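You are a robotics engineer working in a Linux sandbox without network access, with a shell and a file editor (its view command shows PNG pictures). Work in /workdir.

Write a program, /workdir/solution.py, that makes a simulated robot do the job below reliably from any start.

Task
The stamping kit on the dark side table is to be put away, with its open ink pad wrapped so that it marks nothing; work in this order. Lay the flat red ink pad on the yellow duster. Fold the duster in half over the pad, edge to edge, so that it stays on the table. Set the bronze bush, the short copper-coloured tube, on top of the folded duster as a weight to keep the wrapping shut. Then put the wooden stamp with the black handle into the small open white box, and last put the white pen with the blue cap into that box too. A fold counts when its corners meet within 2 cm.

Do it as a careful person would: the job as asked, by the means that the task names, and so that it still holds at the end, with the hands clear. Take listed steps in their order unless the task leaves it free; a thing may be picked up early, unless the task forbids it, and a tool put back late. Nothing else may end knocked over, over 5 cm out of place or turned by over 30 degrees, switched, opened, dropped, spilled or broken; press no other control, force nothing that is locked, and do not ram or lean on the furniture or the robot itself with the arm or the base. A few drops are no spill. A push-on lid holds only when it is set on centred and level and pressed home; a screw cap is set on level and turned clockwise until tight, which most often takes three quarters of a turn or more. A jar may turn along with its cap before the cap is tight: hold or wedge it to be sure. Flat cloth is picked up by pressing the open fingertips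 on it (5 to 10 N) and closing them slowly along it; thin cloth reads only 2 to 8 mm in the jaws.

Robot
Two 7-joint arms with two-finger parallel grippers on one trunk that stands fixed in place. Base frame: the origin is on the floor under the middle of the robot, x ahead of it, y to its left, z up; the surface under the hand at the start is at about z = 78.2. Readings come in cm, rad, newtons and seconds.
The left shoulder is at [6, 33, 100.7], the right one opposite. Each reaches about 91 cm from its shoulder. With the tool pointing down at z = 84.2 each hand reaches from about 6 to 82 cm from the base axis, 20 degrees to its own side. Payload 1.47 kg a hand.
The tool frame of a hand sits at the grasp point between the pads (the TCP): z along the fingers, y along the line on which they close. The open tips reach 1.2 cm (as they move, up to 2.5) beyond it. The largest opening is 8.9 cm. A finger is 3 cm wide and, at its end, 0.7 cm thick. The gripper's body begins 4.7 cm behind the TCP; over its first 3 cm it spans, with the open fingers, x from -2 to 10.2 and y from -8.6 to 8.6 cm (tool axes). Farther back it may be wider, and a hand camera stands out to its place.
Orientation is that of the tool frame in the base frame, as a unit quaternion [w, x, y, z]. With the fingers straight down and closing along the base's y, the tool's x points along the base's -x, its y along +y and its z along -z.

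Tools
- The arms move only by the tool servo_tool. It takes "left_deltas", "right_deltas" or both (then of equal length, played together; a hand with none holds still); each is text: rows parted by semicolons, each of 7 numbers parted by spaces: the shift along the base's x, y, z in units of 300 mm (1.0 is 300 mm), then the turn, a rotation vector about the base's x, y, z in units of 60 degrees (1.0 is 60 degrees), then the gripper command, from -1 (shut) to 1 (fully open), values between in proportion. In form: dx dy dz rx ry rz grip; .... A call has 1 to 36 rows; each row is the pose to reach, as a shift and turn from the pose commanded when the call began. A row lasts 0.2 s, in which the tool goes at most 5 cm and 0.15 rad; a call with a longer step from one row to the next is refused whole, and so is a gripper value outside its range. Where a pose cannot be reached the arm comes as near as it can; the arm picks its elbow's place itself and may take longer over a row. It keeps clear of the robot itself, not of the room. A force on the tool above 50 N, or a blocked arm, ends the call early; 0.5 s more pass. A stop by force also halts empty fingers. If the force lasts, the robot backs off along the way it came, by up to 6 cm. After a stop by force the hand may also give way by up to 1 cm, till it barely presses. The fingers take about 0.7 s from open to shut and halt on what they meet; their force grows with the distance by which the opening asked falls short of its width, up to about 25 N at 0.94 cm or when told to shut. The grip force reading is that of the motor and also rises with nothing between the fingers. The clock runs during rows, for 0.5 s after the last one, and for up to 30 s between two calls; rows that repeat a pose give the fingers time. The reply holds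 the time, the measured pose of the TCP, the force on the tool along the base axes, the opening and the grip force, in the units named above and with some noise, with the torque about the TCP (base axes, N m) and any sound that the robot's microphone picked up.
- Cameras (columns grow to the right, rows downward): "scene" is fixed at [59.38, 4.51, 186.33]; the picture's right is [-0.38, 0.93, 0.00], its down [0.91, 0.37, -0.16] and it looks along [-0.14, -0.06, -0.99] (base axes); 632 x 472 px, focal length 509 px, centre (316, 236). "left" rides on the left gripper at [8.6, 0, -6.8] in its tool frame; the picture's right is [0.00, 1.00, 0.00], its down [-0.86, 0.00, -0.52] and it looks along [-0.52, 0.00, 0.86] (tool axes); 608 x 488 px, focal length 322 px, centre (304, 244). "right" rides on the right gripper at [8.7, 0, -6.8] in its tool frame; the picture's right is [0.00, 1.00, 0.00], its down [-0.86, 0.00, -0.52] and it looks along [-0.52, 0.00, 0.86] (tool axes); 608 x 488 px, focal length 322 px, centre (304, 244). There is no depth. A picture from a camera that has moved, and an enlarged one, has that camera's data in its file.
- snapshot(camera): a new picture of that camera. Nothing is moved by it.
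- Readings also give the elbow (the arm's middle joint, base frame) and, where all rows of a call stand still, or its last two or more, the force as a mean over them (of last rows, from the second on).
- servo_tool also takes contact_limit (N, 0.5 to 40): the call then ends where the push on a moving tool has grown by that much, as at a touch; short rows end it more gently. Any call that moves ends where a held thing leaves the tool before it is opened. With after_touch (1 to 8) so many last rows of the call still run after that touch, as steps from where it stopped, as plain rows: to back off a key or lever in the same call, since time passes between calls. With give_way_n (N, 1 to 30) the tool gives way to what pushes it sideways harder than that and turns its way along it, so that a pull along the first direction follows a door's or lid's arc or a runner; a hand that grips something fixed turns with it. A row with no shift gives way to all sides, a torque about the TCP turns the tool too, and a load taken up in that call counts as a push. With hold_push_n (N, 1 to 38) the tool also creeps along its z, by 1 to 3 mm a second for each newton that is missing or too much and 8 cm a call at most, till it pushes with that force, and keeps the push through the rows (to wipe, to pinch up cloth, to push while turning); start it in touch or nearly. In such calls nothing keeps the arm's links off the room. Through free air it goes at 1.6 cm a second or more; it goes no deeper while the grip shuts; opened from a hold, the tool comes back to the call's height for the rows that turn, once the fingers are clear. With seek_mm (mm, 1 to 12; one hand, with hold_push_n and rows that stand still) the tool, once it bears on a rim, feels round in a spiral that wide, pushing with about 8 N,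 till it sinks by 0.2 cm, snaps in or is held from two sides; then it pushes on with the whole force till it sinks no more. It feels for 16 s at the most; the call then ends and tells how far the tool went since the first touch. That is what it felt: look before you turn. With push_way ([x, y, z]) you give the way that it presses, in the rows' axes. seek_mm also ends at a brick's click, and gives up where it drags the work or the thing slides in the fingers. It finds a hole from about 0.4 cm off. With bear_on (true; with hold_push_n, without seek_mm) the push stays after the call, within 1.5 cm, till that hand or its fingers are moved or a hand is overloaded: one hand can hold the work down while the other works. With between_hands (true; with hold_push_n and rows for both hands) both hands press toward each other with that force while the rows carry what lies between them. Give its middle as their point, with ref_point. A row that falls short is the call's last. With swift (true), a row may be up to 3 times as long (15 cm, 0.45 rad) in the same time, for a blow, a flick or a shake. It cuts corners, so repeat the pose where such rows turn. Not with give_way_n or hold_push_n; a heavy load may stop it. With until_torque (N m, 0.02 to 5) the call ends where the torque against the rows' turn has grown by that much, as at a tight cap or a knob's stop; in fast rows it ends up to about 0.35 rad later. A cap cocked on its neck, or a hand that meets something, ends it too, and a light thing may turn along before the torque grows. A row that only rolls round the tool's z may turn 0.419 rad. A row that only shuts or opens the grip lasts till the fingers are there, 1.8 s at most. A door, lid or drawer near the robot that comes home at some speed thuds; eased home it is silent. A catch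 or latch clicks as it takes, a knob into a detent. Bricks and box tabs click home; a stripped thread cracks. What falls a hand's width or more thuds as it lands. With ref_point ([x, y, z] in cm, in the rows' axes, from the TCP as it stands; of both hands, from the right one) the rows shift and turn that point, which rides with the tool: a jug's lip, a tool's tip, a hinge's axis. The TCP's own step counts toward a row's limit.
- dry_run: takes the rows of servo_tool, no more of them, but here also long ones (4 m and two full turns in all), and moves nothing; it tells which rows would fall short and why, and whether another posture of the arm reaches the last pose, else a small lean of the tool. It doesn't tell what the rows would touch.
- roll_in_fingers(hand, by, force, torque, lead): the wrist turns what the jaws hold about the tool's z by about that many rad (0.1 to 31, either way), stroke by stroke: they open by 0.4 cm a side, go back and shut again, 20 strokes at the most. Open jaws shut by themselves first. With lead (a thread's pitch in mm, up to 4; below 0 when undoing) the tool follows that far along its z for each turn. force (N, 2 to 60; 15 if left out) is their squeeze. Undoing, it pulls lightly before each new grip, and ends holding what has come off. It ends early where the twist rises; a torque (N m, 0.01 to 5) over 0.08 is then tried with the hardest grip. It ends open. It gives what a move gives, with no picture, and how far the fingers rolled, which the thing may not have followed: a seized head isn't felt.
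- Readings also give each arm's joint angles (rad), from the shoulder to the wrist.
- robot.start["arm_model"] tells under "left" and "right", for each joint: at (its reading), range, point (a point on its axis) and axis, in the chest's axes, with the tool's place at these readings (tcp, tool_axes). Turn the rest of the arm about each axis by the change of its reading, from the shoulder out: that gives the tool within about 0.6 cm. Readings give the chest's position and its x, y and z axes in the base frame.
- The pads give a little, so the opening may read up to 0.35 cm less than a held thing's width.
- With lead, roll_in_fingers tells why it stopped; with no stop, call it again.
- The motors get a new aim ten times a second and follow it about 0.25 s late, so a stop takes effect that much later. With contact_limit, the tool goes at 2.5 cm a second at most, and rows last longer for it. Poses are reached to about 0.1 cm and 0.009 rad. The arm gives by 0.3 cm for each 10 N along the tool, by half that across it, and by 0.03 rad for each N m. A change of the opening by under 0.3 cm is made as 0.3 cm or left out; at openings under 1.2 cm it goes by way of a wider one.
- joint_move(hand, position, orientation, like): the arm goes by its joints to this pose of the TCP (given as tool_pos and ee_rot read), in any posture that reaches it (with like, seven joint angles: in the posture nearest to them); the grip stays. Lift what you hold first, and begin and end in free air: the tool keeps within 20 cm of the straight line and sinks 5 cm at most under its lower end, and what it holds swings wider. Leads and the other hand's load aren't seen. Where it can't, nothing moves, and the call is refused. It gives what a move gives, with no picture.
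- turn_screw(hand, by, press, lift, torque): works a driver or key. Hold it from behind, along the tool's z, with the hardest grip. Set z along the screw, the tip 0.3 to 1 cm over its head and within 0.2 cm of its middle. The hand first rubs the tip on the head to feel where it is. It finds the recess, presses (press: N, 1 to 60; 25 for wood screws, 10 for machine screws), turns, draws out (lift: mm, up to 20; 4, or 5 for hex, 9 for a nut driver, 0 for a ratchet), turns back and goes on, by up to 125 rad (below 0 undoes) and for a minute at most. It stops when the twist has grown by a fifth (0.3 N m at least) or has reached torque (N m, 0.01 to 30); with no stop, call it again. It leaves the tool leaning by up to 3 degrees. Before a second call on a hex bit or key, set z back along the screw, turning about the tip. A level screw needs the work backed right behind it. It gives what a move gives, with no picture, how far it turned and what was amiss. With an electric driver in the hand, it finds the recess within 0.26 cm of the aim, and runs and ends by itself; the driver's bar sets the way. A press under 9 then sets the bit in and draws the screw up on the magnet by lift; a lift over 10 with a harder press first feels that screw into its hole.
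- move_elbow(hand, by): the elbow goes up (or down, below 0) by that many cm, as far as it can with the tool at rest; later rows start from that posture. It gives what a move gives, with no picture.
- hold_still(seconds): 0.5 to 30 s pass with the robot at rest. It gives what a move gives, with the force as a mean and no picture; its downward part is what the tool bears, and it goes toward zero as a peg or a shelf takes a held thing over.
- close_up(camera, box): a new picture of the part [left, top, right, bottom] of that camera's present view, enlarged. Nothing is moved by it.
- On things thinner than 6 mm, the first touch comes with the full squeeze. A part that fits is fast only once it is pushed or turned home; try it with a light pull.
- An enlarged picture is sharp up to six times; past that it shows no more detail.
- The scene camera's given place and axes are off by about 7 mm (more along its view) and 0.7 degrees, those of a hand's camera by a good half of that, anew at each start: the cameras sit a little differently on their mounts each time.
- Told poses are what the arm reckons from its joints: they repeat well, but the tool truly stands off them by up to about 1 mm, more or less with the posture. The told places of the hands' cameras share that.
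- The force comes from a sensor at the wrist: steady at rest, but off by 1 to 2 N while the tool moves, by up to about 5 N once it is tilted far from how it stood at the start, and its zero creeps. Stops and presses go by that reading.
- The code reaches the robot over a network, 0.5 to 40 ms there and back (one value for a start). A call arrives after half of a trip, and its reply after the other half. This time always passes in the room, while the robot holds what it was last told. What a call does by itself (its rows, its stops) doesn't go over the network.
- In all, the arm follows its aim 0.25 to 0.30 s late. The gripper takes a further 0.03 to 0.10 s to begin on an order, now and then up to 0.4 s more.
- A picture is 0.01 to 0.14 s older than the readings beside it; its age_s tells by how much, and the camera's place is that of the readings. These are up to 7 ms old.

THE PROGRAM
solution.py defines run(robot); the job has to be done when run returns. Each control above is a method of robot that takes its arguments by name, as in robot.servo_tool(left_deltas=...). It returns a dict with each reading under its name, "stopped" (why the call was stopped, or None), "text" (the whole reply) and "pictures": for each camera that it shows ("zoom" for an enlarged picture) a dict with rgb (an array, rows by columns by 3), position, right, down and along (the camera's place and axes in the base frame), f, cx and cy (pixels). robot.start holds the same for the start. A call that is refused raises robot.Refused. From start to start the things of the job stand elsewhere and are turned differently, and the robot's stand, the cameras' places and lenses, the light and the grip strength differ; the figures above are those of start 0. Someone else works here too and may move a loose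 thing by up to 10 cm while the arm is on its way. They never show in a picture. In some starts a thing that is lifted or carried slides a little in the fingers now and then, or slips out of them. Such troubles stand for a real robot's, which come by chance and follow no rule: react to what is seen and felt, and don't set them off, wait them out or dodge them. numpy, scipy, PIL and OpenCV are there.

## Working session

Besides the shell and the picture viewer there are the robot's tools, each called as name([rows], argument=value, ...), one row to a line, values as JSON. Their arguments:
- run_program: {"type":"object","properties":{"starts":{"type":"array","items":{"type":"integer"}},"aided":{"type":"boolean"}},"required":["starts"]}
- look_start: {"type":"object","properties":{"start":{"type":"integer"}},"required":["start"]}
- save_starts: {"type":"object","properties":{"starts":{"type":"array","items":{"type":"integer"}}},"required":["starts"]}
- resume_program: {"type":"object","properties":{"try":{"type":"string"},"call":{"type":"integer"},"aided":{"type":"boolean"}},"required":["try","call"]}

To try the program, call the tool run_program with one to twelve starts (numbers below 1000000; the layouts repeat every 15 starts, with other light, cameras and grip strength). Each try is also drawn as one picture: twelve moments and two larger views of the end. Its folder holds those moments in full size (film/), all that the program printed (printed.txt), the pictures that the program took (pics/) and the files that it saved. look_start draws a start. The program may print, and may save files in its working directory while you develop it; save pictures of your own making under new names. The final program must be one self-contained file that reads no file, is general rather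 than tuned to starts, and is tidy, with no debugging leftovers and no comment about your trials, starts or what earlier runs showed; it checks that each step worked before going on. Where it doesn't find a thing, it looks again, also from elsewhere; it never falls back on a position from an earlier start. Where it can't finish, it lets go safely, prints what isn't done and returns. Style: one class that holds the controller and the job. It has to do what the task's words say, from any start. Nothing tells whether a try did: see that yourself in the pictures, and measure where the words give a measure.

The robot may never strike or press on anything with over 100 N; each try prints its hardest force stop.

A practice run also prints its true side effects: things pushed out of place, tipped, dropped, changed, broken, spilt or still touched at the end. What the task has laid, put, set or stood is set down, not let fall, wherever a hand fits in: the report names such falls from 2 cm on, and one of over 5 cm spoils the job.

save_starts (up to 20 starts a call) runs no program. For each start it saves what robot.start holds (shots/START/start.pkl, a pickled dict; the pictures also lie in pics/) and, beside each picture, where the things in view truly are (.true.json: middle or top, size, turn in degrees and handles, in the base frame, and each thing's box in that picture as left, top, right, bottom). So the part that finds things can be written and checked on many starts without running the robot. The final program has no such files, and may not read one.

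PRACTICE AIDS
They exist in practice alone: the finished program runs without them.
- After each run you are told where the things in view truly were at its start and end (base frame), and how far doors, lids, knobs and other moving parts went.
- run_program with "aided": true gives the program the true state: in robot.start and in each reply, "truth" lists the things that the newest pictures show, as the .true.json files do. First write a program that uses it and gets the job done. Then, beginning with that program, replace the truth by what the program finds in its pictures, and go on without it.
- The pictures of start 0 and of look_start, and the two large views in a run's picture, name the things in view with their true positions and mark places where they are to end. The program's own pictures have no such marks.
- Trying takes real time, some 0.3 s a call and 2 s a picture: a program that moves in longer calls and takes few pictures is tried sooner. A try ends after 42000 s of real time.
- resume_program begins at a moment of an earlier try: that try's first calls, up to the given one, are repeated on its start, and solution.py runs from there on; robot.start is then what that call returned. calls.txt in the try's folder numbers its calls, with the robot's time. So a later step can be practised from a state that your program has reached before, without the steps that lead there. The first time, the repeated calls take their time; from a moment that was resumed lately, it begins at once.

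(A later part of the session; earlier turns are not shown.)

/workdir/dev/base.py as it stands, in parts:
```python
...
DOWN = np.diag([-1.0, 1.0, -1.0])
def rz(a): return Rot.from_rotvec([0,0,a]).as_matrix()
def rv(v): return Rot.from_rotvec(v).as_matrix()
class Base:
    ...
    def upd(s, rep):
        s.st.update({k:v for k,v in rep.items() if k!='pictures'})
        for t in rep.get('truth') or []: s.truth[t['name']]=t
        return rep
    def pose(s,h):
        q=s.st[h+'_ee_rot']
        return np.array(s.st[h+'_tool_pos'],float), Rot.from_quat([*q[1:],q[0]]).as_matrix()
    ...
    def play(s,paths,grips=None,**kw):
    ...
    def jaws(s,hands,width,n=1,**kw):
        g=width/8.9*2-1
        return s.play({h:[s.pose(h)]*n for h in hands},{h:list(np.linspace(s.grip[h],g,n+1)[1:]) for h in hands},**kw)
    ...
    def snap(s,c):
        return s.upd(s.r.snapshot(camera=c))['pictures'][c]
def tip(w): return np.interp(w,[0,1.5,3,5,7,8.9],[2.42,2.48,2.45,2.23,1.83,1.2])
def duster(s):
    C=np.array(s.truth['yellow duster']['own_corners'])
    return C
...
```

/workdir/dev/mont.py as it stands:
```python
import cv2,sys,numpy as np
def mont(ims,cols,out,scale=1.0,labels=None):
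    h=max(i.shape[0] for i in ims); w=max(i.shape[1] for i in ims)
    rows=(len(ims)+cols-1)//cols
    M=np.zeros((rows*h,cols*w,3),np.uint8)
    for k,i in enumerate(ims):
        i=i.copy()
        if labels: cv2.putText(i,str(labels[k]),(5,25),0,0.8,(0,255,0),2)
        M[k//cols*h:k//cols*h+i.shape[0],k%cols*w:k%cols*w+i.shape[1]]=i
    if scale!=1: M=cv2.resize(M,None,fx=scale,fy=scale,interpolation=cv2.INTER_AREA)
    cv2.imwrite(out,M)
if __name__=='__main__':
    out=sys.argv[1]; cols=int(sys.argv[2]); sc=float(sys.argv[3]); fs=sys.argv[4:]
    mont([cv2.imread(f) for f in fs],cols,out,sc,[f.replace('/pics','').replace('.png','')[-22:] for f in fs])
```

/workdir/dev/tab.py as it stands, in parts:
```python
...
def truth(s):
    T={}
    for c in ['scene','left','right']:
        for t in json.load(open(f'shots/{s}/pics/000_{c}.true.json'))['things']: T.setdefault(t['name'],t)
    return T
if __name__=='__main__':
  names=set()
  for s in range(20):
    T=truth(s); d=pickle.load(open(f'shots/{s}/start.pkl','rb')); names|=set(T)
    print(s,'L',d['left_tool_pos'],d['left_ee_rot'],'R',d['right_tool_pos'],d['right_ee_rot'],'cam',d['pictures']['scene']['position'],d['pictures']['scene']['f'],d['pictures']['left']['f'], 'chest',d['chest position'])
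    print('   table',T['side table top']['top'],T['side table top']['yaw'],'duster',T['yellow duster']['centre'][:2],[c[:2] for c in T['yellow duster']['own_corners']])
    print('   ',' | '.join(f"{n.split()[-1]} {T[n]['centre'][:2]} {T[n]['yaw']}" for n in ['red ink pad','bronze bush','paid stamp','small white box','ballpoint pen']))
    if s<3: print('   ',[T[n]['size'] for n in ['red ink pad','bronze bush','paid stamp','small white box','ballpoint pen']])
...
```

View /tmp/a.png

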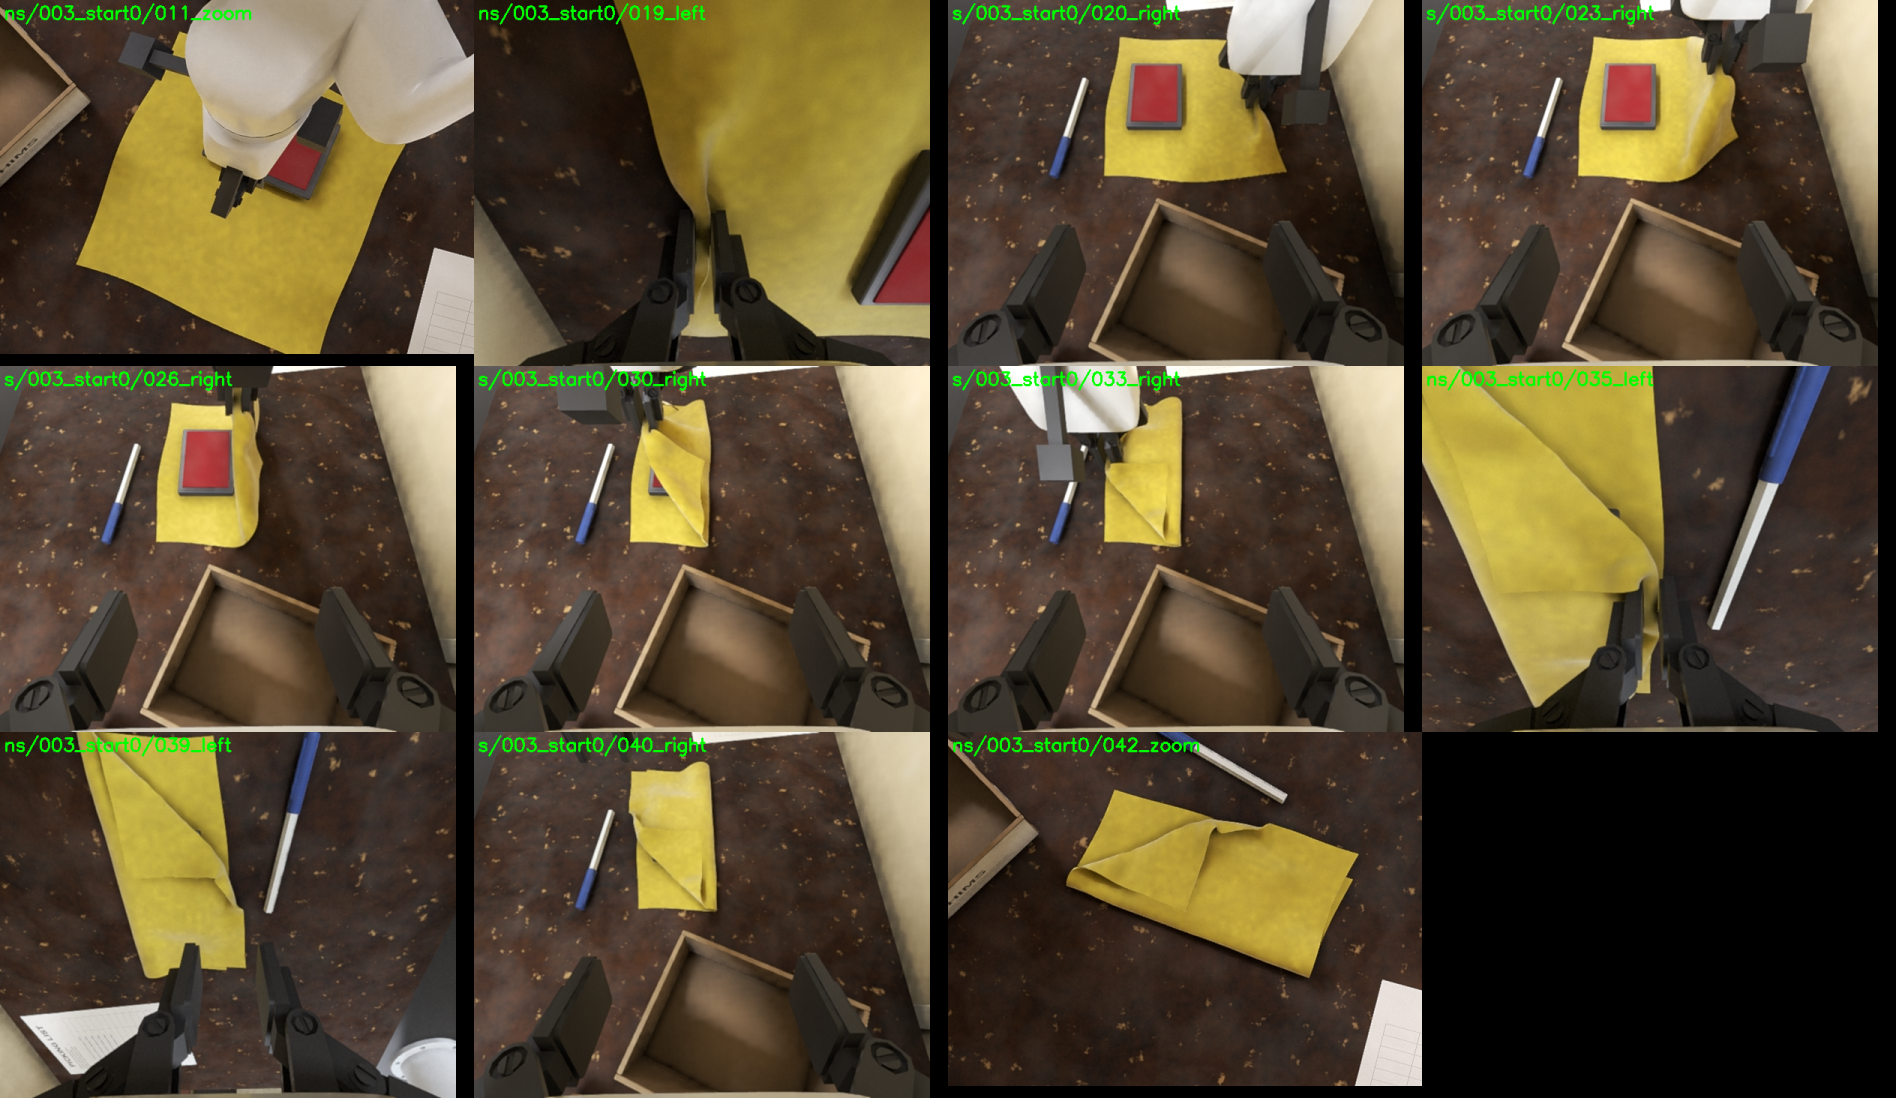

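```bash
cd /workdir; cat > dev/room.py <<'E'
import sys; sys.path.insert(0,'dev')
from tab import *; import cv2
from mont import mont
def frame(s):
    t=truth(s)['side table top']; a=np.radians(t['yaw']+180)
    return np.array(t['top']), np.array([[np.cos(a),-np.sin(a),0],[np.sin(a),np.cos(a),0],[0,0,1]])
def cam(s,c):
    P=dict(pickle.load(open(f'shots/{s}/start.pkl','rb'))['pictures'][c]); o,R=frame(s)
    P['position']=R.T@(P['position']-o)
    for k in('right','down','along'): P[k]=R.T@P[k]
    return P
def proj(P,X):
    d=X-P['position']; z=d@P['along']; return P['cx']+P['f']*(d@P['right'])/z, P['cy']+P['f']*(d@P['down'])/z
def ortho(P,z):
    x,y=np.meshgrid(np.arange(-45,40,.2),np.arange(-75,50,.2),indexing='ij')
    u,v=proj(P,np.stack([x,y,x*0+z],-1))
    im=cv2.remap(P['rgb'][...,::-1],u.astype('f4')-.5,v.astype('f4')-.5,cv2.INTER_LINEAR)
    return im
if __name__=='__main__':
  ims=[]
  for z in (0,12,20,30,40,50):
    A=np.array([ortho(cam(s,'scene'),z) for s in range(20)]).astype('f4'); A[A.sum(-1)==0]=np.nan
    im=np.nan_to_num(np.nanmedian(A,0)).astype('u1')
    for x in range(-40,40,10): cv2.line(im,(0,(x+45)*5),(8,(x+45)*5),(0,255,255)); cv2.putText(im,str(x),(10,(x+45)*5+4),0,.4,(0,255,255))
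    for y in range(-70,50,10): cv2.line(im,((y+75)*5,415),((y+75)*5,425),(0,255,255)); cv2.putText(im,str(y),((y+75)*5-10,410),0,.4,(0,0,255))
    for x in range(-40,40,10):
        for y in range(-70,50,10): cv2.circle(im,((y+75)*5,(x+45)*5),1,(0,255,0),-1)
    ims.append(im)
  mont(ims,3,'/tmp/a.png',1,[0,12,20,30,40,50])
  for s in range(15):
    o,R=frame(s);T=truth(s)
    print(s,' | '.join(f"{n.split()[-1]} {(R.T@(T[n]['centre']-o))[:2].round()}" for n in ['yellow duster','red ink pad','bronze bush','paid stamp','small white box','ballpoint pen']))
E
python3 dev/room.py 2>/dev/null
```

```text
0 duster [ 3. -0.] | pad [-7. 26.] | bush [-20. -33.] | stamp [-10. -32.] | box [  5. -24.] | pen [-11.  -4.]
1 duster [ 3. -0.] | pad [-19.  24.] | bush [-16. -26.] | stamp [-21. -33.] | box [  5. -24.] | pen [-20.  -4.]
2 duster [ 3. -0.] | pad [-15.  24.] | bush [-18. -18.] | stamp [ -5. -30.] | box [ 14. -26.] | pen [-21.   7.]
3 duster [ 3. -0.] | pad [-19.  32.] | bush [-14. -23.] | stamp [-19. -10.] | box [  6. -22.] | pen [-21.  12.]
4 duster [ 3. -0.] | pad [-18.  29.] | bush [ -7. -33.] | stamp [  1. -30.] | box [ 14. -19.] | pen [-11.  20.]
5 duster [ 3. -0.] | pad [-8. 24.] | bush [-12. -33.] | stamp [-15. -21.] | box [  8. -32.] | pen [-20.  -3.]
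6 duster [ 3. -0.] | pad [-18.  32.] | bush [-21. -15.] | stamp [-16. -23.] | box [ -0. -31.] | pen [-17.  -7.]
7 duster [ 3. -0.] | pad [-18.  18.] | bush [-17. -19.] | stamp [-11. -33.] | box [ 12. -26.] | pen [-20.  -9.]
8 duster [ 3. -0.] | pad [-21.  26.] | bush [-13.   5.] | stamp [  1. -17.] | box [ -1. -33.] | pen [-6. 21.]
9 duster [ 3. -0.] | pad [-19.  25.] | bush [-14. -12.] | stamp [-19. -32.] | box [  1. -23.] | pen [-20.   9.]
10 duster [ 3. -0.] | pad [-20.  28.] | bush [ -9. -20.] | stamp [-18. -33.] | box [ 13. -29.] | pen [-16.  -2.]
11 duster [ 3. -0.] | pad [-18.  29.] | bush [-12.  -9.] | stamp [-16. -26.] | box [ 12. -26.] | pen [-17.   8.]
12 duster [ 3. -0.] | pad [-9. 24.] | bush [-18. -11.] | stamp [-18. -30.] | box [ 15. -29.] | pen [-12. -14.]
13 duster [ 3. -0.] | pad [-14.  29.] | bush [ -1. -29.] | stamp [-17. -10.] | box [ 14. -26.] | pen [-20.   6.]
14 duster [ 3. -0.] | pad [-20.  28.] | bush [-21.  -8.] | stamp [-14. -19.] | box [  2. -29.] | pen [-14.   8.]
```

View /tmp/a.png

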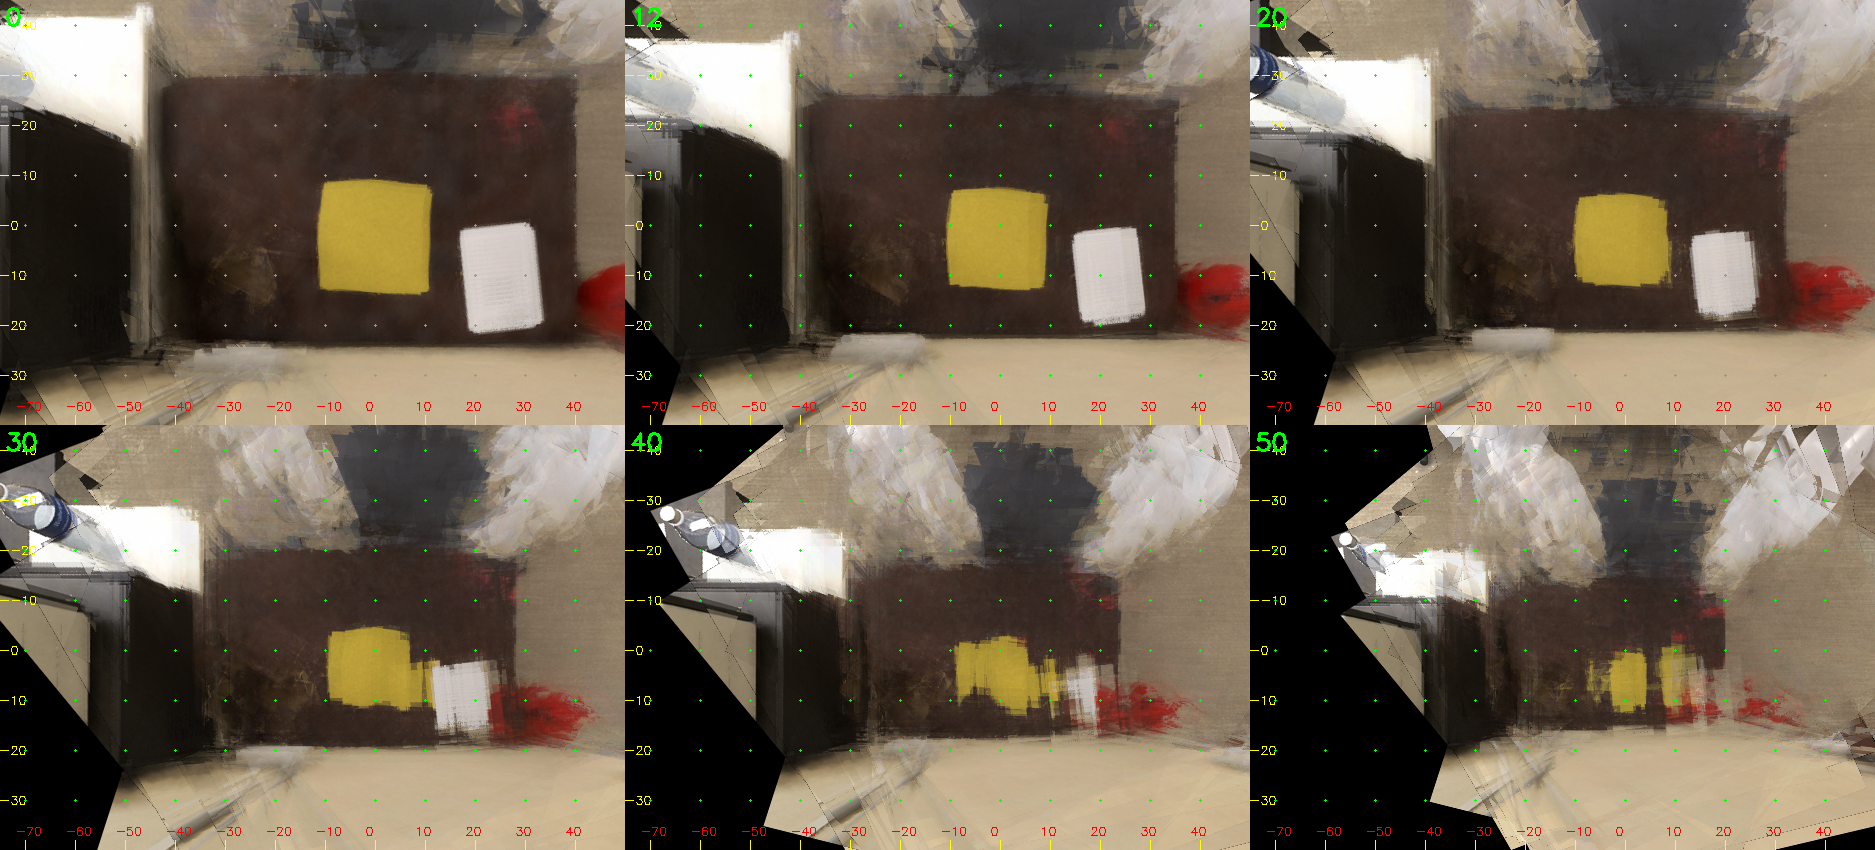

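save_starts(starts=[20,21,22,23,24,25,26,27,28,29,40,55,70,85,37,52,67,34,49,33])

```text
shots/20: start.pkl, pics/000_scene.true.json, pics/000_right.true.json, pics/000_left.true.json
shots/21: start.pkl, pics/000_scene.true.json, pics/000_right.true.json, pics/000_left.true.json
shots/22: start.pkl, pics/000_scene.true.json, pics/000_right.true.json, pics/000_left.true.json
shots/23: start.pkl, pics/000_scene.true.json, pics/000_right.true.json, pics/000_left.true.json
shots/24: start.pkl, pics/000_scene.true.json, pics/000_right.true.json, pics/000_left.true.json
shots/25: start.pkl, pics/000_scene.true.json, pics/000_right.true.json, pics/000_left.true.json
shots/26: start.pkl, pics/000_scene.true.json, pics/000_right.true.json, pics/000_left.true.json
shots/27: start.pkl, pics/000_scene.true.json, pics/000_right.true.json, pics/000_left.true.json
shots/28: start.pkl, pics/000_scene.true.json, pics/000_right.true.json, pics/000_left.true.json
shots/29: start.pkl, pics/000_scene.true.json, pics/000_right.true.json, pics/000_left.true.json
shots/40: start.pkl, pics/000_scene.true.json, pics/000_right.true.json, pics/000_left.true.json
shots/55: start.pkl, pics/000_scene.true.json, pics/000_right.true.json, pics/000_left.true.json
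shots/70: start.pkl, pics/000_scene.true.json, pics/000_right.true.json, pics/000_left.true.json
shots/85: start.pkl, pics/000_scene.true.json, pics/000_right.true.json, pics/000_left.true.json
shots/37: start.pkl, pics/000_scene.true.json, pics/000_right.true.json, pics/000_left.true.json
shots/52: start.pkl, pics/000_scene.true.json, pics/000_right.true.json, pics/000_left.true.json
shots/67: start.pkl, pics/000_scene.true.json, pics/000_right.true.json, pics/000_left.true.json
shots/34: start.pkl, pics/000_scene.true.json, pics/000_right.true.json, pics/000_left.true.json
shots/49: start.pkl, pics/000_scene.true.json, pics/000_right.true.json, pics/000_left.true.json
shots/33: start.pkl, pics/000_scene.true.json, pics/000_right.true.json, pics/000_left.true.json
```

```bash
cd /workdir; python3 - <<'E'
import sys,os; sys.path.insert(0,'dev')
from tab import *
S=sorted(map(int,os.listdir('shots')),key=lambda s:(s%15,s))
for s in S:
    T=truth(s); print(s,s%15,T['side table top']['top'],T['side table top']['yaw'],T['small white box']['centre'][:2],end=' || ' )
E
```

```text
0 0 [48.1, -5.0, 78.2] -179.0 [53.4, -29.1] || 15 0 [48.1, -5.0, 78.4] -179.0 [53.4, -29.1] || 1 1 [57.0, -2.6, 78.5] -178.0 [62.4, -26.8] || 16 1 [57.0, -2.6, 78.4] -178.0 [62.4, -26.8] || 2 2 [51.3, -12.3, 77.6] 174.0 [63.0, -39.7] || 17 2 [51.3, -12.3, 78.8] 174.0 [63.0, -39.7] || 3 3 [58.7, -5.2, 77.0] -174.0 [67.4, -26.5] || 18 3 [54.2, -10.7, 78.6] -174.0 [63.0, -32.0] || 33 3 [58.7, -5.2, 78.3] -174.0 [67.4, -26.5] || 4 4 [57.5, 5.3, 77.9] -174.0 [73.7, -11.9] || 19 4 [57.5, 5.3, 78.4] -174.0 [73.7, -11.9] || 34 4 [57.5, 5.3, 78.3] -174.0 [73.7, -11.9] || 49 4 [57.5, 5.3, 77.2] -174.0 [73.7, -11.9] || 5 5 [54.3, -7.1, 78.4] -179.0 [62.4, -38.8] || 20 5 [54.3, -7.1, 77.3] -179.0 [62.4, -38.8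] || 6 6 [47.9, -6.5, 78.7] -177.0 [49.1, -37.2] || 21 6 [47.9, -6.5, 78.5] -177.0 [49.1, -37.2] || 7 7 [63.3, -2.6, 77.9] -176.0 [77.4, -27.4] || 22 7 [53.3, -3.3, 77.3] -176.0 [67.4, -28.1] || 37 7 [48.4, -3.7, 78.0] -176.0 [62.4, -28.5] || 52 7 [48.4, -3.7, 78.4] -176.0 [62.4, -28.5] || 67 7 [48.4, -3.7, 78.6] -176.0 [62.4, -28.5] || 8 8 [46.9, -10.9, 78.0] 180.0 [46.3, -43.5] || 23 8 [62.0, -6.0, 77.7] 180.0 [61.3, -38.6] || 9 9 [49.6, -3.8, 78.5] -175.0 [52.6, -27.1] || 24 9 [49.6, -3.8, 78.6] -175.0 [52.6, -27.1] || 10 10 [68.9, -4.3, 78.8] 175.0 [79.8, -34.2] || 25 10 [68.9, -4.3, 78.4] 175.0 [79.8, -34.2] || 40 10 [68.9, -4.3, 78.5] 175.0 [79.8, -34.2] || 55 10 [52.7, -18.0, 77.8] 175.0 [63.5, -47.8] || 70 10 [52.7, -18.0, 77.4] 175.0 [63.5, -47.8] || 85 10 [52.7, -18.0, 77.6] 175.0 [63.5, -47.8] || 11 11 [53.9, -5.8, 77.1] -180.0 [66.1, -32.0] || 26 11 [53.9, -5.8, 77.5] -180.0 [66.1, -32.0] || 12 12 [53.4, -0.4, 78.9] -173.0 [71.4, -27.2] || 27 12 [53.4, -0.4, 77.7] -173.0 [71.4, -27.2] || 13 13 [53.2, -3.7, 77.5] -174.0 [69.5, -28.1] || 28 13 [53.2, -3.7, 77.5] -174.0 [69.5, -28.0] || 14 14 [57.8, -5.7, 77.4] -175.0 [62.3, -34.6] || 29 14 [57.8, -5.7, 77.3] -175.0 [62.3, -34.5] || 
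```

```bash
cd /workdir; python3 - <<'E'
import pickle,os
print([(s,round(d['left_joint angles'][6],1),round(d['right_joint angles'][6],1)) for s in os.listdir('shots') for d in [pickle.load(open(f'shots/{s}/start.pkl','rb'))]])
E
cat >> dev/base.py <<'E'
SH={'left':np.array([6,33,100.7]),'right':np.array([6,-33,100.7])}
SG={'left':1,'right':-1}
def mat(P): return rv([P[5],-P[4],0])@rz(P[3])@DOWN   # P = x y z yaw leanx leany (tip points toward lean)
def cur(s,h):
    p,R=s.pose(h); z=R[:,2]; n=np.hypot(z[0],z[1]); lean=z[:2]/max(n,1e-9)*np.arctan2(n,-z[2])
    U=rv([lean[1],-lean[0],0]).T@R; yaw=np.arctan2(-U[1,0],-U[0,0])
    az=np.arctan2(*(p-SH[h])[1::-1]); g=az+SG[h]*(s.st[h+'_joint angles'][6]+np.pi)
    return np.array([*p,yaw+2*np.pi*np.round((g-yaw)/2/np.pi),*lean])
def wind(h,p,yaw):
    az=np.arctan2(p[1]-SH[h][1],p[0]-SH[h][0]); return az+SG[h]*((SG[h]*(yaw-az))%(2*np.pi))
def P(h,p,yaw,lean=(0,0),ahead=0):
    Q=np.array([*p,wind(h,p,yaw),*lean],float); Q[:3]-=mat(Q)[:,2]*ahead; return Q
def mv(s,way,step=4.0,widths=None,**kw):
    hs=list(way); a={h:cur(s,h) for h in hs}; paths={h:[] for h in hs}; grips={h:[] for h in hs}
    for i in range(len(way[hs[0]])):
        n=1
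        for h in hs:
            d=way[h][i]-a[h]; n=max(n,int(np.ceil(np.linalg.norm(d[:3])/step)),int(np.ceil(np.linalg.norm(d[3:])/0.13)))
        for h in hs:
            for k in range(1,n+1):
                Q=a[h]+(way[h][i]-a[h])*k/n; paths[h].append((Q[:3],mat(Q))); grips[h].append(s.grip[h] if widths is None else widths[i]/8.9*2-1)
            a[h]=way[h][i]
    return s.play(paths,grips,**kw)
def up(Q,dz): return Q+[0,0,dz,0,0,0]
def laypad(s,off=5.2):
    Z=s.truth['side table top']['top'][2]
    pad=s.truth['red ink pad']; C=duster(s)
    yaw=np.radians(pad['yaw'])%np.pi
    p=np.array(pad['centre'])
    G=P('left',[p[0],p[1],Z+tip(7)+0.2],yaw)
    mv(s,{'left':[up(G,10),G]}); s.jaws(['left'],5.5)
    m=C.mean(0); u=(C[0]+C[3]-C[1]-C[2]); u/=np.linalg.norm(u); a=np.arctan2(u[1],u[0])
    t=m-u*off
    T=P('left',[t[0],t[1],Z+tip(7)+0.35],a+np.pi/2)
    mv(s,{'left':[up(G,5),up(T,5),up(T,1),T]})
    s.jaws(['left'],8.5,2)
    mv(s,{'left':[up(T,10)]})
def errs(s,tag):
    s.upd(s.r.dry_run(left_deltas='0 0 0 0 0 0 1')); C=duster(s)
    print(tag,'L',(C[0]-C[1]).round(1),'R',(C[3]-C[2]).round(1),'bottom',C[1],C[2],'top_z',s.truth['yellow duster']['top_z'],'w',s.st['left_grip_width'],s.st['right_grip_width'],s.st['left_grasp_force'],s.st['right_grasp_force'],'t',s.st['time_s'])
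E
cat > dev/e3.py <<'E'
def run(robot):
    s=Base(robot); s.cam=robot.start['pictures']['scene']
    V=dict(ang=0,open=3.0,bite=2.2,side=1.6,comp=1,tilt0=0,tilt1=0,comb=0,rel=2.5,h=0.8,ang1=0)
    V.update(VAR[str(robot.start['left_tool_pos'])]); print(V)
    Z=s.truth['side table top']['top'][2]
    laypad(s); errs(s,'laid'); C=duster(s); m=C.mean(0)
    u=(C[0]+C[3]-C[1]-C[2]); u/=np.linalg.norm(u); a=np.arctan2(u[1],u[0]); v=np.array([-u[1],u[0],0])
    H=('left','right'); far={'left':C[0],'right':C[3]}; A={};B={}; G={}
    for h in H:
        b=a+SG[h]*np.radians(V['ang']); c=np.array([np.cos(b),np.sin(b),0])
        g=far[h]-u*V['bite']-SG[h]*v*V['side']; g[2]=Z+0.1; G[h]=g   # inner finger's face
        lean=np.radians(V['tilt0'])*SG[h]*np.array([c[1],-c[0]]); dz=[0,0,1.5*np.sin(np.radians(V['tilt0']))]
        A[h]=P(h,g+c*V['open']/2+dz,b-np.pi/2,lean,2.45); B[h]=-c*V['open']/2*V['comp']
    mv(s,{'left':[up(A['left'],10)]},widths=[V['open']])
    mv(s,{h:[up(A[h],10),up(A[h],0.8)] for h in H},widths=[V['open']]*2)
    for h in H:
        mv(s,{h:[up(A[h],-1)]},step=0.3,contact_limit=2)
    c0={h:cur(s,h) for h in H}; T=[0,0,0]+list(np.linspace(0,1,7)[1:])+[1,1]
    kw={'push_way':[0,0,-1]} if V['tilt0'] else {}
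    s.play({h:[(c0[h][:3]+B[h]*t,mat(c0[h])) for t in T] for h in H},{h:[V['open']*(1-t)/8.9*2-1 for t in T] for h in H},hold_push_n=6,**kw)
    errs(s,'pinched'); s.snap('left')
    C=duster(s); near={'left':C[1],'right':C[2]}; way={}
    for h in H:
        Q=cur(s,h); t0=Q[:3]+mat(Q)[:,2]*2.45
        t1=near[h]+u*(V['bite']-0.3)-SG[h]*v*V['side']; t1[2]=Z+V['h']
        y1=Q[3]-SG[h]*np.radians(V['ang']); l1=np.radians(V['tilt1'])*u[:2]; L=np.linalg.norm(t1-t0)
        way[h]=[]
        for t in np.linspace(0,1,25)[1:]:
            k=(1-np.cos(np.pi*t))/2; p=t0+(t1-t0)*k+[0,0,0.42*L*np.sin(np.pi*t)]
            W=np.array([*p,Q[3]+(y1-Q[3])*min(1,2*t)-SG[h]*np.radians(V['ang1'])*max(0,2*t-1),*(Q[4:]+(l1-Q[4:])*t)]); W[:3]-=mat(W)[:,2]*2.45; way[h].append(W)
    mv(s,{h:way[h][:16] for h in H}); errs(s,'mid'); s.snap('left')
    mv(s,{h:way[h][16:] for h in H}); errs(s,'down'); s.snap('left')
    s.jaws(H,V['rel'],2); errs(s,'open'); s.snap('left')
    c0={h:cur(s,h) for h in H}; d=np.array([*(-u*V['comb']),0,0,0])
    mv(s,{h:[c0[h]+d,up(c0[h]+d,2),up(c0[h]+d,12)] for h in H},step=1.5)
    s.snap('left'); s.snap('right'); errs(s,'end')
E
cat > dev/mk.py <<'E'
import pickle,sys
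def mk(exp,var):
    V={str(pickle.load(open(f'shots/{s}/start.pkl','rb'))['left_tool_pos']):v for s,v in var.items()}
    open('solution.py','w').write(open('dev/base.py').read()+f'\nVAR={V!r}\n'+open(exp).read())
mk(sys.argv[1],eval(sys.argv[2]))
E
python3 dev/mk.py dev/e3.py "{0:{}, 15:dict(ang=45,bite=2,side=2,open=3.5), 9:dict(tilt1=30,comb=2), 24:dict(ang=45,bite=2,side=2,open=3.5,tilt0=25)}"
```

```text
[('3', -2.5, -2.4), ('23', -2.4, -2.5), ('33', -2.5, -2.4), ('8', -2.5, -2.4), ('5', -2.5, -2.4), ('17', -2.5, -2.4), ('26', -2.3, -2.4), ('27', -2.5, -2.4), ('21', -2.4, -2.4), ('9', -2.3, -2.4), ('2', -2.5, -2.4), ('70', -2.4, -2.4), ('11', -2.5, -2.4), ('25', -2.4, -2.4), ('13', -2.4, -2.4), ('6', -2.5, -2.4), ('14', -2.4, -2.4), ('85', -2.4, -2.4), ('19', -2.5, -2.5), ('29', -2.3, -2.5), ('49', -2.5, -2.5), ('24', -2.4, -2.4), ('55', -2.6, -2.4), ('67', -2.5, -2.4), ('52', -2.5, -2.4), ('7', -2.4, -2.4), ('0', -2.5, -2.4), ('22', -2.5, -2.3), ('20', -2.5, -2.3), ('10', -2.4, -2.4), ('18', -2.4, -2.4), ('15', -2.5, -2.4), ('37', -2.5, -2.5), ('12', -2.7, -2.5), ('16', -2.5, -2.4), ('4', -2.5, -2.5), ('40', -2.5, -2.4), ('1', -2.4, -2.4), ('28', -2.5, -2.4), ('34', -2.5, -2.5)]
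```

run_program(starts=[0,15,9,24], aided=true)

```text
start 0: the program ran to its end; ended at 36 s after 26 calls; force stops 0; side effects: none; picture: runs/005_start0/film.png
truly, at the start (base frame, cm): red ink pad middle [41.1, 20.6, 78.8], turned -96.0 degrees; yellow duster middle [50.9, -5.2, 78.2], its own corners [[62.2, 6.0, 78.3], [40.4, 6.3, 78.3], [40.1, -15.7, 78.3], [61.9, -16.0, 78.3]], 100% lying open; side table top top [48.1, -5.0, 78.2], turned -179.0 degrees; bronze bush middle [29.1, -38.4, 79.7], turned -84.0 degrees; paid stamp middle [38.9, -37.4, 82.1], turned 82.0 degrees; small white box middle [53.4, -29.1, 81.7], turned 66.0 degrees; ballpoint pen middle [36.9, -8.8, 78.6], turned -99.0 degrees; picking list middle [58.8, 20.1, 78.2], its own corners [[47.5, 26.3, 78.2], [49.3, 11.6, 78.2], [70.1, 14.0, 78.2], [68.4, 28.7, 78.2]], 100% lying open; mini oven flex middle [71.0, -44.5, 109.4]
truly, at the end (base frame, cm): yellow duster middle [45.7, -5.1, 78.8], its own corners [[42.1, 6.2, 79.1], [40.9, 6.3, 78.3], [40.6, -15.6, 78.3], [41.5, -15.4, 79.2]], 51% lying open; side table top top [48.1, -5.0, 78.2], turned -179.0 degrees; bronze bush middle [29.1, -38.4, 79.7], turned -84.0 degrees; paid stamp middle [38.9, -37.4, 82.1], turned 82.0 degrees; small white box middle [53.4, -29.1, 81.7], turned 66.0 degrees; ballpoint pen middle [36.9, -8.8, 78.6], turned -99.0 degrees; picking list middle [58.8, 20.1, 78.2], its own corners [[47.5, 26.3, 78.2], [49.3, 11.6, 78.2], [70.1, 14.0, 78.2], [68.4, 28.7, 78.2]], 100% lying open; microwave flex middle [70.9, -42.2, 95.2]; mini oven flex middle [71.0, -44.5, 109.4]
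{'ang': 0, 'open': 3.0, 'bite': 2.2, 'side': 1.6, 'comp': 1, 'tilt0': 0, 'tilt1': 0, 'comb': 0, 'rel': 2.5, 'h': 0.8, 'ang1': 0}
laid L [21.8 -0.3  0. ] R [21.8 -0.3  0. ] bottom [40.4  6.3 78.3] [ 40.1 -15.7  78.3] top_z 78.4 w 8.48 8.88 0.0 0.1 t 9.8
STOP stopped in row 5 (left hand): the force on the tool changed by as much as was asked; the commanded pose now lies on the row's line, as far along as the tool got
STOP stopped in row 5 (right hand): the force on the tool changed by as much as was asked; the commanded pose now lies on the row's line, as far along as the tool got
pinched L [19.5 -0.3 -0.1] R [19.4 -0.2 -0.1] bottom [40.9  6.3 78.3] [ 40.6 -15.7  78.3] top_z 79.1 w 0.24 0.24 24.8 25.0 t 25.1
mid L [6.  0.  6.3] R [6.1 0.  6.5] bottom [40.9  6.3 78.3] [ 40.6 -15.7  78.3] top_z 85.6 w 0.24 0.24 24.9 24.7 t 29.0
down L [2.1 0.1 0.7] R [ 2.1 -0.1  0.7] bottom [40.9  6.3 78.3] [ 40.6 -15.6  78.3] top_z 80.1 w 0.24 0.24 24.7 24.6 t 31.4
open L [ 1.8 -0.2  1.3] R [1.7 0.2 1.5] bottom [40.9  6.3 78.3] [ 40.6 -15.6  78.3] top_z 80.6 w 2.52 2.52 0.0 0.2 t 32.9
end L [ 1.2 -0.1  0.8] R [0.9 0.2 0.9] bottom [40.9  6.3 78.3] [ 40.6 -15.6  78.3] top_z 80.4 w 2.52 2.52 0.0 0.0 t 35.6

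start 15: the program ran to its end; ended at 40 s after 26 calls; force stops 0; side effects: none; picture: runs/005_start15/film.png
truly, at the start (base frame, cm): red ink pad middle [41.1, 20.6, 79.1], turned -96.0 degrees; yellow duster middle [50.9, -5.2, 78.5], its own corners [[62.2, 6.0, 78.5], [40.4, 6.3, 78.6], [40.1, -15.7, 78.5], [61.9, -16.0, 78.6]], 100% lying open; side table top top [48.1, -5.0, 78.4], turned -179.0 degrees; bronze bush middle [29.1, -38.4, 79.9], turned -84.0 degrees; paid stamp middle [38.9, -37.4, 82.3], turned 82.0 degrees; small white box middle [53.4, -29.1, 81.9], turned 66.0 degrees; ballpoint pen middle [36.9, -8.8, 78.9], turned -99.0 degrees; picking list middle [58.8, 20.1, 78.5], its own corners [[47.5, 26.3, 78.5], [49.3, 11.6, 78.5], [70.1, 14.0, 78.5], [68.4, 28.7, 78.5]], 100% lying open
truly, at the end (base frame, cm): yellow duster middle [45.3, -5.3, 79.0], its own corners [[39.5, 5.1, 78.5], [40.8, 6.2, 78.6], [40.5, -15.7, 78.5], [41.7, -13.9, 79.5]], 50% lying open; side table top top [48.1, -5.0, 78.4], turned -179.0 degrees; bronze bush middle [29.1, -38.4, 79.9], turned -84.0 degrees; paid stamp middle [38.9, -37.4, 82.3], turned 82.0 degrees; small white box middle [53.4, -29.1, 81.9], turned 66.0 degrees; ballpoint pen middle [36.9, -8.8, 78.9], turned -99.0 degrees; picking list middle [58.8, 20.1, 78.5], its own corners [[47.5, 26.3, 78.5], [49.3, 11.6, 78.5], [70.1, 14.0, 78.5], [68.4, 28.7, 78.5]], 100% lying open
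{'ang': 45, 'open': 3.5, 'bite': 2, 'side': 2, 'comp': 1, 'tilt0': 0, 'tilt1': 0, 'comb': 0, 'rel': 2.5, 'h': 0.8, 'ang1': 0}
laid L [21.8 -0.3 -0.1] R [21.8 -0.3  0.1] bottom [40.4  6.3 78.6] [ 40.1 -15.7  78.5] top_z 78.7 w 8.47 8.87 0.1 0.1 t 9.9
STOP stopped in row 5 (left hand): the force on the tool changed by as much as was asked; the commanded pose now lies on the row's line, as far along as the tool got
STOP stopped in row 5 (right hand): the force on the tool changed by as much as was asked; the commanded pose now lies on the row's line, as far along as the tool got
pinched L [19.5 -2.3  0.4] R [19.7  1.7  0. ] bottom [40.9  6.3 78.6] [ 40.5 -15.7  78.5] top_z 79.7 w 0.21 0.25 24.5 27.6 t 28.2
mid L [ 5.9 -2.1  6.9] R [6.  2.1 6.5] bottom [40.9  6.3 78.6] [ 40.5 -15.7  78.5] top_z 86.2 w 0.21 0.25 24.9 27.8 t 32.0
down L [ 1.9 -1.8  1. ] R [1.8 2.1 0.7] bottom [40.8  6.  78.6] [ 40.5 -15.7  78.5] top_z 80.5 w 0.21 0.25 25.4 27.7 t 34.4
open L [ 0.6 -1.2  2.5] R [2.3 1.9 1.4] bottom [40.8  6.2 78.6] [ 40.5 -15.7  78.5] top_z 81.3 w 2.49 2.53 0.0 0.1 t 36.6
end L [-1.3 -1.1 -0.1] R [1.2 1.8 1. ] bottom [40.8  6.2 78.6] [ 40.5 -15.7  78.5] top_z 80.1 w 2.49 2.53 0.1 0.1 t 39.4

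start 9: the program ran to its end; ended at 39 s after 26 calls; force stops 0; side effects: none; picture: runs/005_start9/film.png
truly, at the start (base frame, cm): red ink pad middle [28.4, 19.7, 79.2], turned -86.0 degrees; yellow duster middle [52.4, -3.8, 78.6], its own corners [[62.9, 8.2, 78.6], [41.2, 7.0, 78.6], [42.3, -15.0, 78.6], [64.1, -13.8, 78.6]], 100% lying open; side table top top [49.6, -3.8, 78.5], turned -175.0 degrees; bronze bush middle [36.7, -16.7, 80.0], turned 164.0 degrees; paid stamp middle [33.1, -37.7, 82.4], turned -35.0 degrees; small white box middle [52.6, -27.1, 82.0], turned 70.0 degrees; ballpoint pen middle [28.9, 3.4, 79.0], turned 35.0 degrees; picking list middle [58.6, 22.0, 78.5], its own corners [[46.9, 27.3, 78.6], [49.6, 12.8, 78.5], [70.2, 16.7, 78.5], [67.5, 31.2, 78.5]], 100% lying open
truly, at the end (base frame, cm): yellow duster middle [45.5, -4.1, 79.1], its own corners [[41.1, 6.8, 79.5], [39.4, 6.6, 78.6], [40.6, -14.7, 78.6], [42.2, -14.6, 79.5]], 50% lying open; side table top top [49.6, -3.8, 78.5], turned -175.0 degrees; bronze bush middle [36.7, -16.7, 80.0], turned 164.0 degrees; paid stamp middle [33.1, -37.7, 82.4], turned -35.0 degrees; small white box middle [52.6, -27.1, 82.0], turned 70.0 degrees; ballpoint pen middle [28.9, 3.4, 79.0], turned 35.0 degrees; picking list middle [58.6, 22.0, 78.5], its own corners [[46.9, 27.3, 78.6], [49.6, 12.8, 78.5], [70.2, 16.7, 78.5], [67.5, 31.2, 78.5]], 100% lying open; microwave flex middle [74.9, -39.4, 95.6]
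{'ang': 0, 'open': 3.0, 'bite': 2.2, 'side': 1.6, 'comp': 1, 'tilt0': 0, 'tilt1': 30, 'comb': 2, 'rel': 2.5, 'h': 0.8, 'ang1': 0}
laid L [21.7  1.2  0. ] R [21.8  1.2  0. ] bottom [41.2  7.  78.6] [ 42.3 -15.   78.6] top_z 78.7 w 8.44 8.88 0.0 0.1 t 11.8
STOP stopped in row 4 (left hand): the force on the tool changed by as much as was asked; the commanded pose now lies on the row's line, as far along as the tool got
STOP stopped in row 5 (right hand): the force on the tool changed by as much as was asked; the commanded pose now lies on the row's line, as far along as the tool got
pinched L [19.4  0.9  0. ] R [19.4  1.1  0. ] bottom [41.7  7.  78.6] [ 42.8 -14.9  78.6] top_z 79.4 w 0.36 0.23 4.2 28.0 t 27.4
mid L [6.  0.2 6.4] R [6.1 0.3 6.4] bottom [41.7  7.  78.6] [ 42.8 -14.9  78.6] top_z 85.7 w 0.23 0.23 27.0 28.2 t 31.2
down L [2.  0.  0.7] R [2.  0.2 0.6] bottom [41.7  7.  78.6] [ 42.8 -14.9  78.6] top_z 80.5 w 0.23 0.23 28.0 27.9 t 34.4
open L [ 2.1 -0.2  1.5] R [2.  0.2 1.5] bottom [41.3  6.9 78.6] [ 42.4 -14.8  78.6] top_z 80.8 w 2.52 2.52 0.1 0.1 t 35.8
end L [1.7 0.2 0.9] R [1.6 0.1 0.9] bottom [39.4  6.6 78.6] [ 40.6 -14.7  78.6] top_z 80.4 w 2.52 2.52 0.0 0.1 t 38.5

start 24: the program ran to its end; ended at 38 s after 26 calls; force stops 0; side effects: none; picture: runs/005_start24/film.png
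truly, at the start (base frame, cm): red ink pad middle [28.4, 19.7, 79.2], turned -86.0 degrees; yellow duster middle [52.4, -3.8, 78.6], its own corners [[62.9, 8.2, 78.6], [41.2, 7.0, 78.7], [42.3, -15.0, 78.6], [64.1, -13.8, 78.7]], 100% lying open; side table top top [49.6, -3.8, 78.6], turned -175.0 degrees; bronze bush middle [36.7, -16.7, 80.1], turned 164.0 degrees; paid stamp middle [33.1, -37.7, 82.5], turned -35.0 degrees; small white box middle [52.6, -27.1, 82.1], turned 70.0 degrees; ballpoint pen middle [28.9, 3.4, 79.0], turned 35.0 degrees; picking list middle [58.6, 22.0, 78.6], its own corners [[46.9, 27.3, 78.6], [49.6, 12.8, 78.6], [70.2, 16.7, 78.6], [67.5, 31.2, 78.6]], 100% lying open
truly, at the end (base frame, cm): red ink pad middle [47.3, -3.9, 79.3], turned -89.0 degrees; yellow duster middle [48.8, -5.3, 79.2], its own corners [[60.2, -1.4, 78.6], [41.8, 7.0, 78.7], [42.6, -14.9, 78.6], [46.8, -14.8, 79.8]], 62% lying open; side table top top [49.6, -3.8, 78.6], turned -175.0 degrees; bronze bush middle [36.7, -16.7, 80.1], turned 164.0 degrees; paid stamp middle [33.1, -37.7, 82.5], turned -35.0 degrees; small white box middle [52.6, -27.1, 82.1], turned 70.0 degrees; ballpoint pen middle [28.9, 3.4, 79.0], turned 35.0 degrees; picking list middle [58.6, 22.0, 78.6], its own corners [[46.9, 27.3, 78.6], [49.6, 12.8, 78.6], [70.2, 16.7, 78.6], [67.5, 31.2, 78.6]], 100% lying open; microwave flex middle [74.9, -39.4, 95.6]
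{'ang': 45, 'open': 3.5, 'bite': 2, 'side': 2, 'comp': 1, 'tilt0': 25, 'tilt1': 0, 'comb': 0, 'rel': 2.5, 'h': 0.8, 'ang1': 0}
laid L [21.7  1.2 -0.1] R [21.8  1.2  0.1] bottom [41.2  7.  78.7] [ 42.3 -15.   78.6] top_z 78.8 w 8.58 8.9 0.1 0.0 t 10.4
STOP stopped in row 4 (left hand): the force on the tool changed by as much as was asked; the commanded pose now lies on the row's line, as far along as the tool got
STOP stopped in row 4 (right hand): the force on the tool changed by as much as was asked; the commanded pose now lies on the row's line, as far along as the tool got
pinched L [20.4  0.9 -0.1] R [20.5  1.7  0. ] bottom [41.6  7.  78.7] [ 42.6 -15.   78.6] top_z 79.4 w 0.0 0.13 12.8 26.2 t 27.9
mid L [19.6 -7.2 -0.1] R [7.7 1.3 6.6] bottom [41.7  7.  78.7] [ 42.6 -15.   78.6] top_z 85.9 w 0.0 0.13 13.4 26.9 t 31.7
down L [17.8 -8.7 -0.1] R [3.7 0.9 0.7] bottom [41.8  7.  78.7] [ 42.4 -14.9  78.6] top_z 81.8 w 0.0 0.13 12.9 26.7 t 34.0
open L [18.1 -8.5 -0.1] R [4.4 0.6 0.7] bottom [41.8  7.  78.7] [ 42.8 -14.8  78.6] top_z 81.6 w 2.5 2.53 0.0 0.0 t 35.4
end L [18.4 -8.4 -0.1] R [4.2 0.1 1.2] bottom [41.8  7.  78.7] [ 42.6 -14.9  78.6] top_z 81.5 w 2.5 2.53 0.0 0.0 t 38.2
```

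```bash
cd /workdir; python3 dev/mont.py /tmp/a.png 6 0.54 $(for R in $(ls -d runs/* | tail -4); do ls $R/pics/*.png | grep -v /000_; done)
```

```text
(no output)
```

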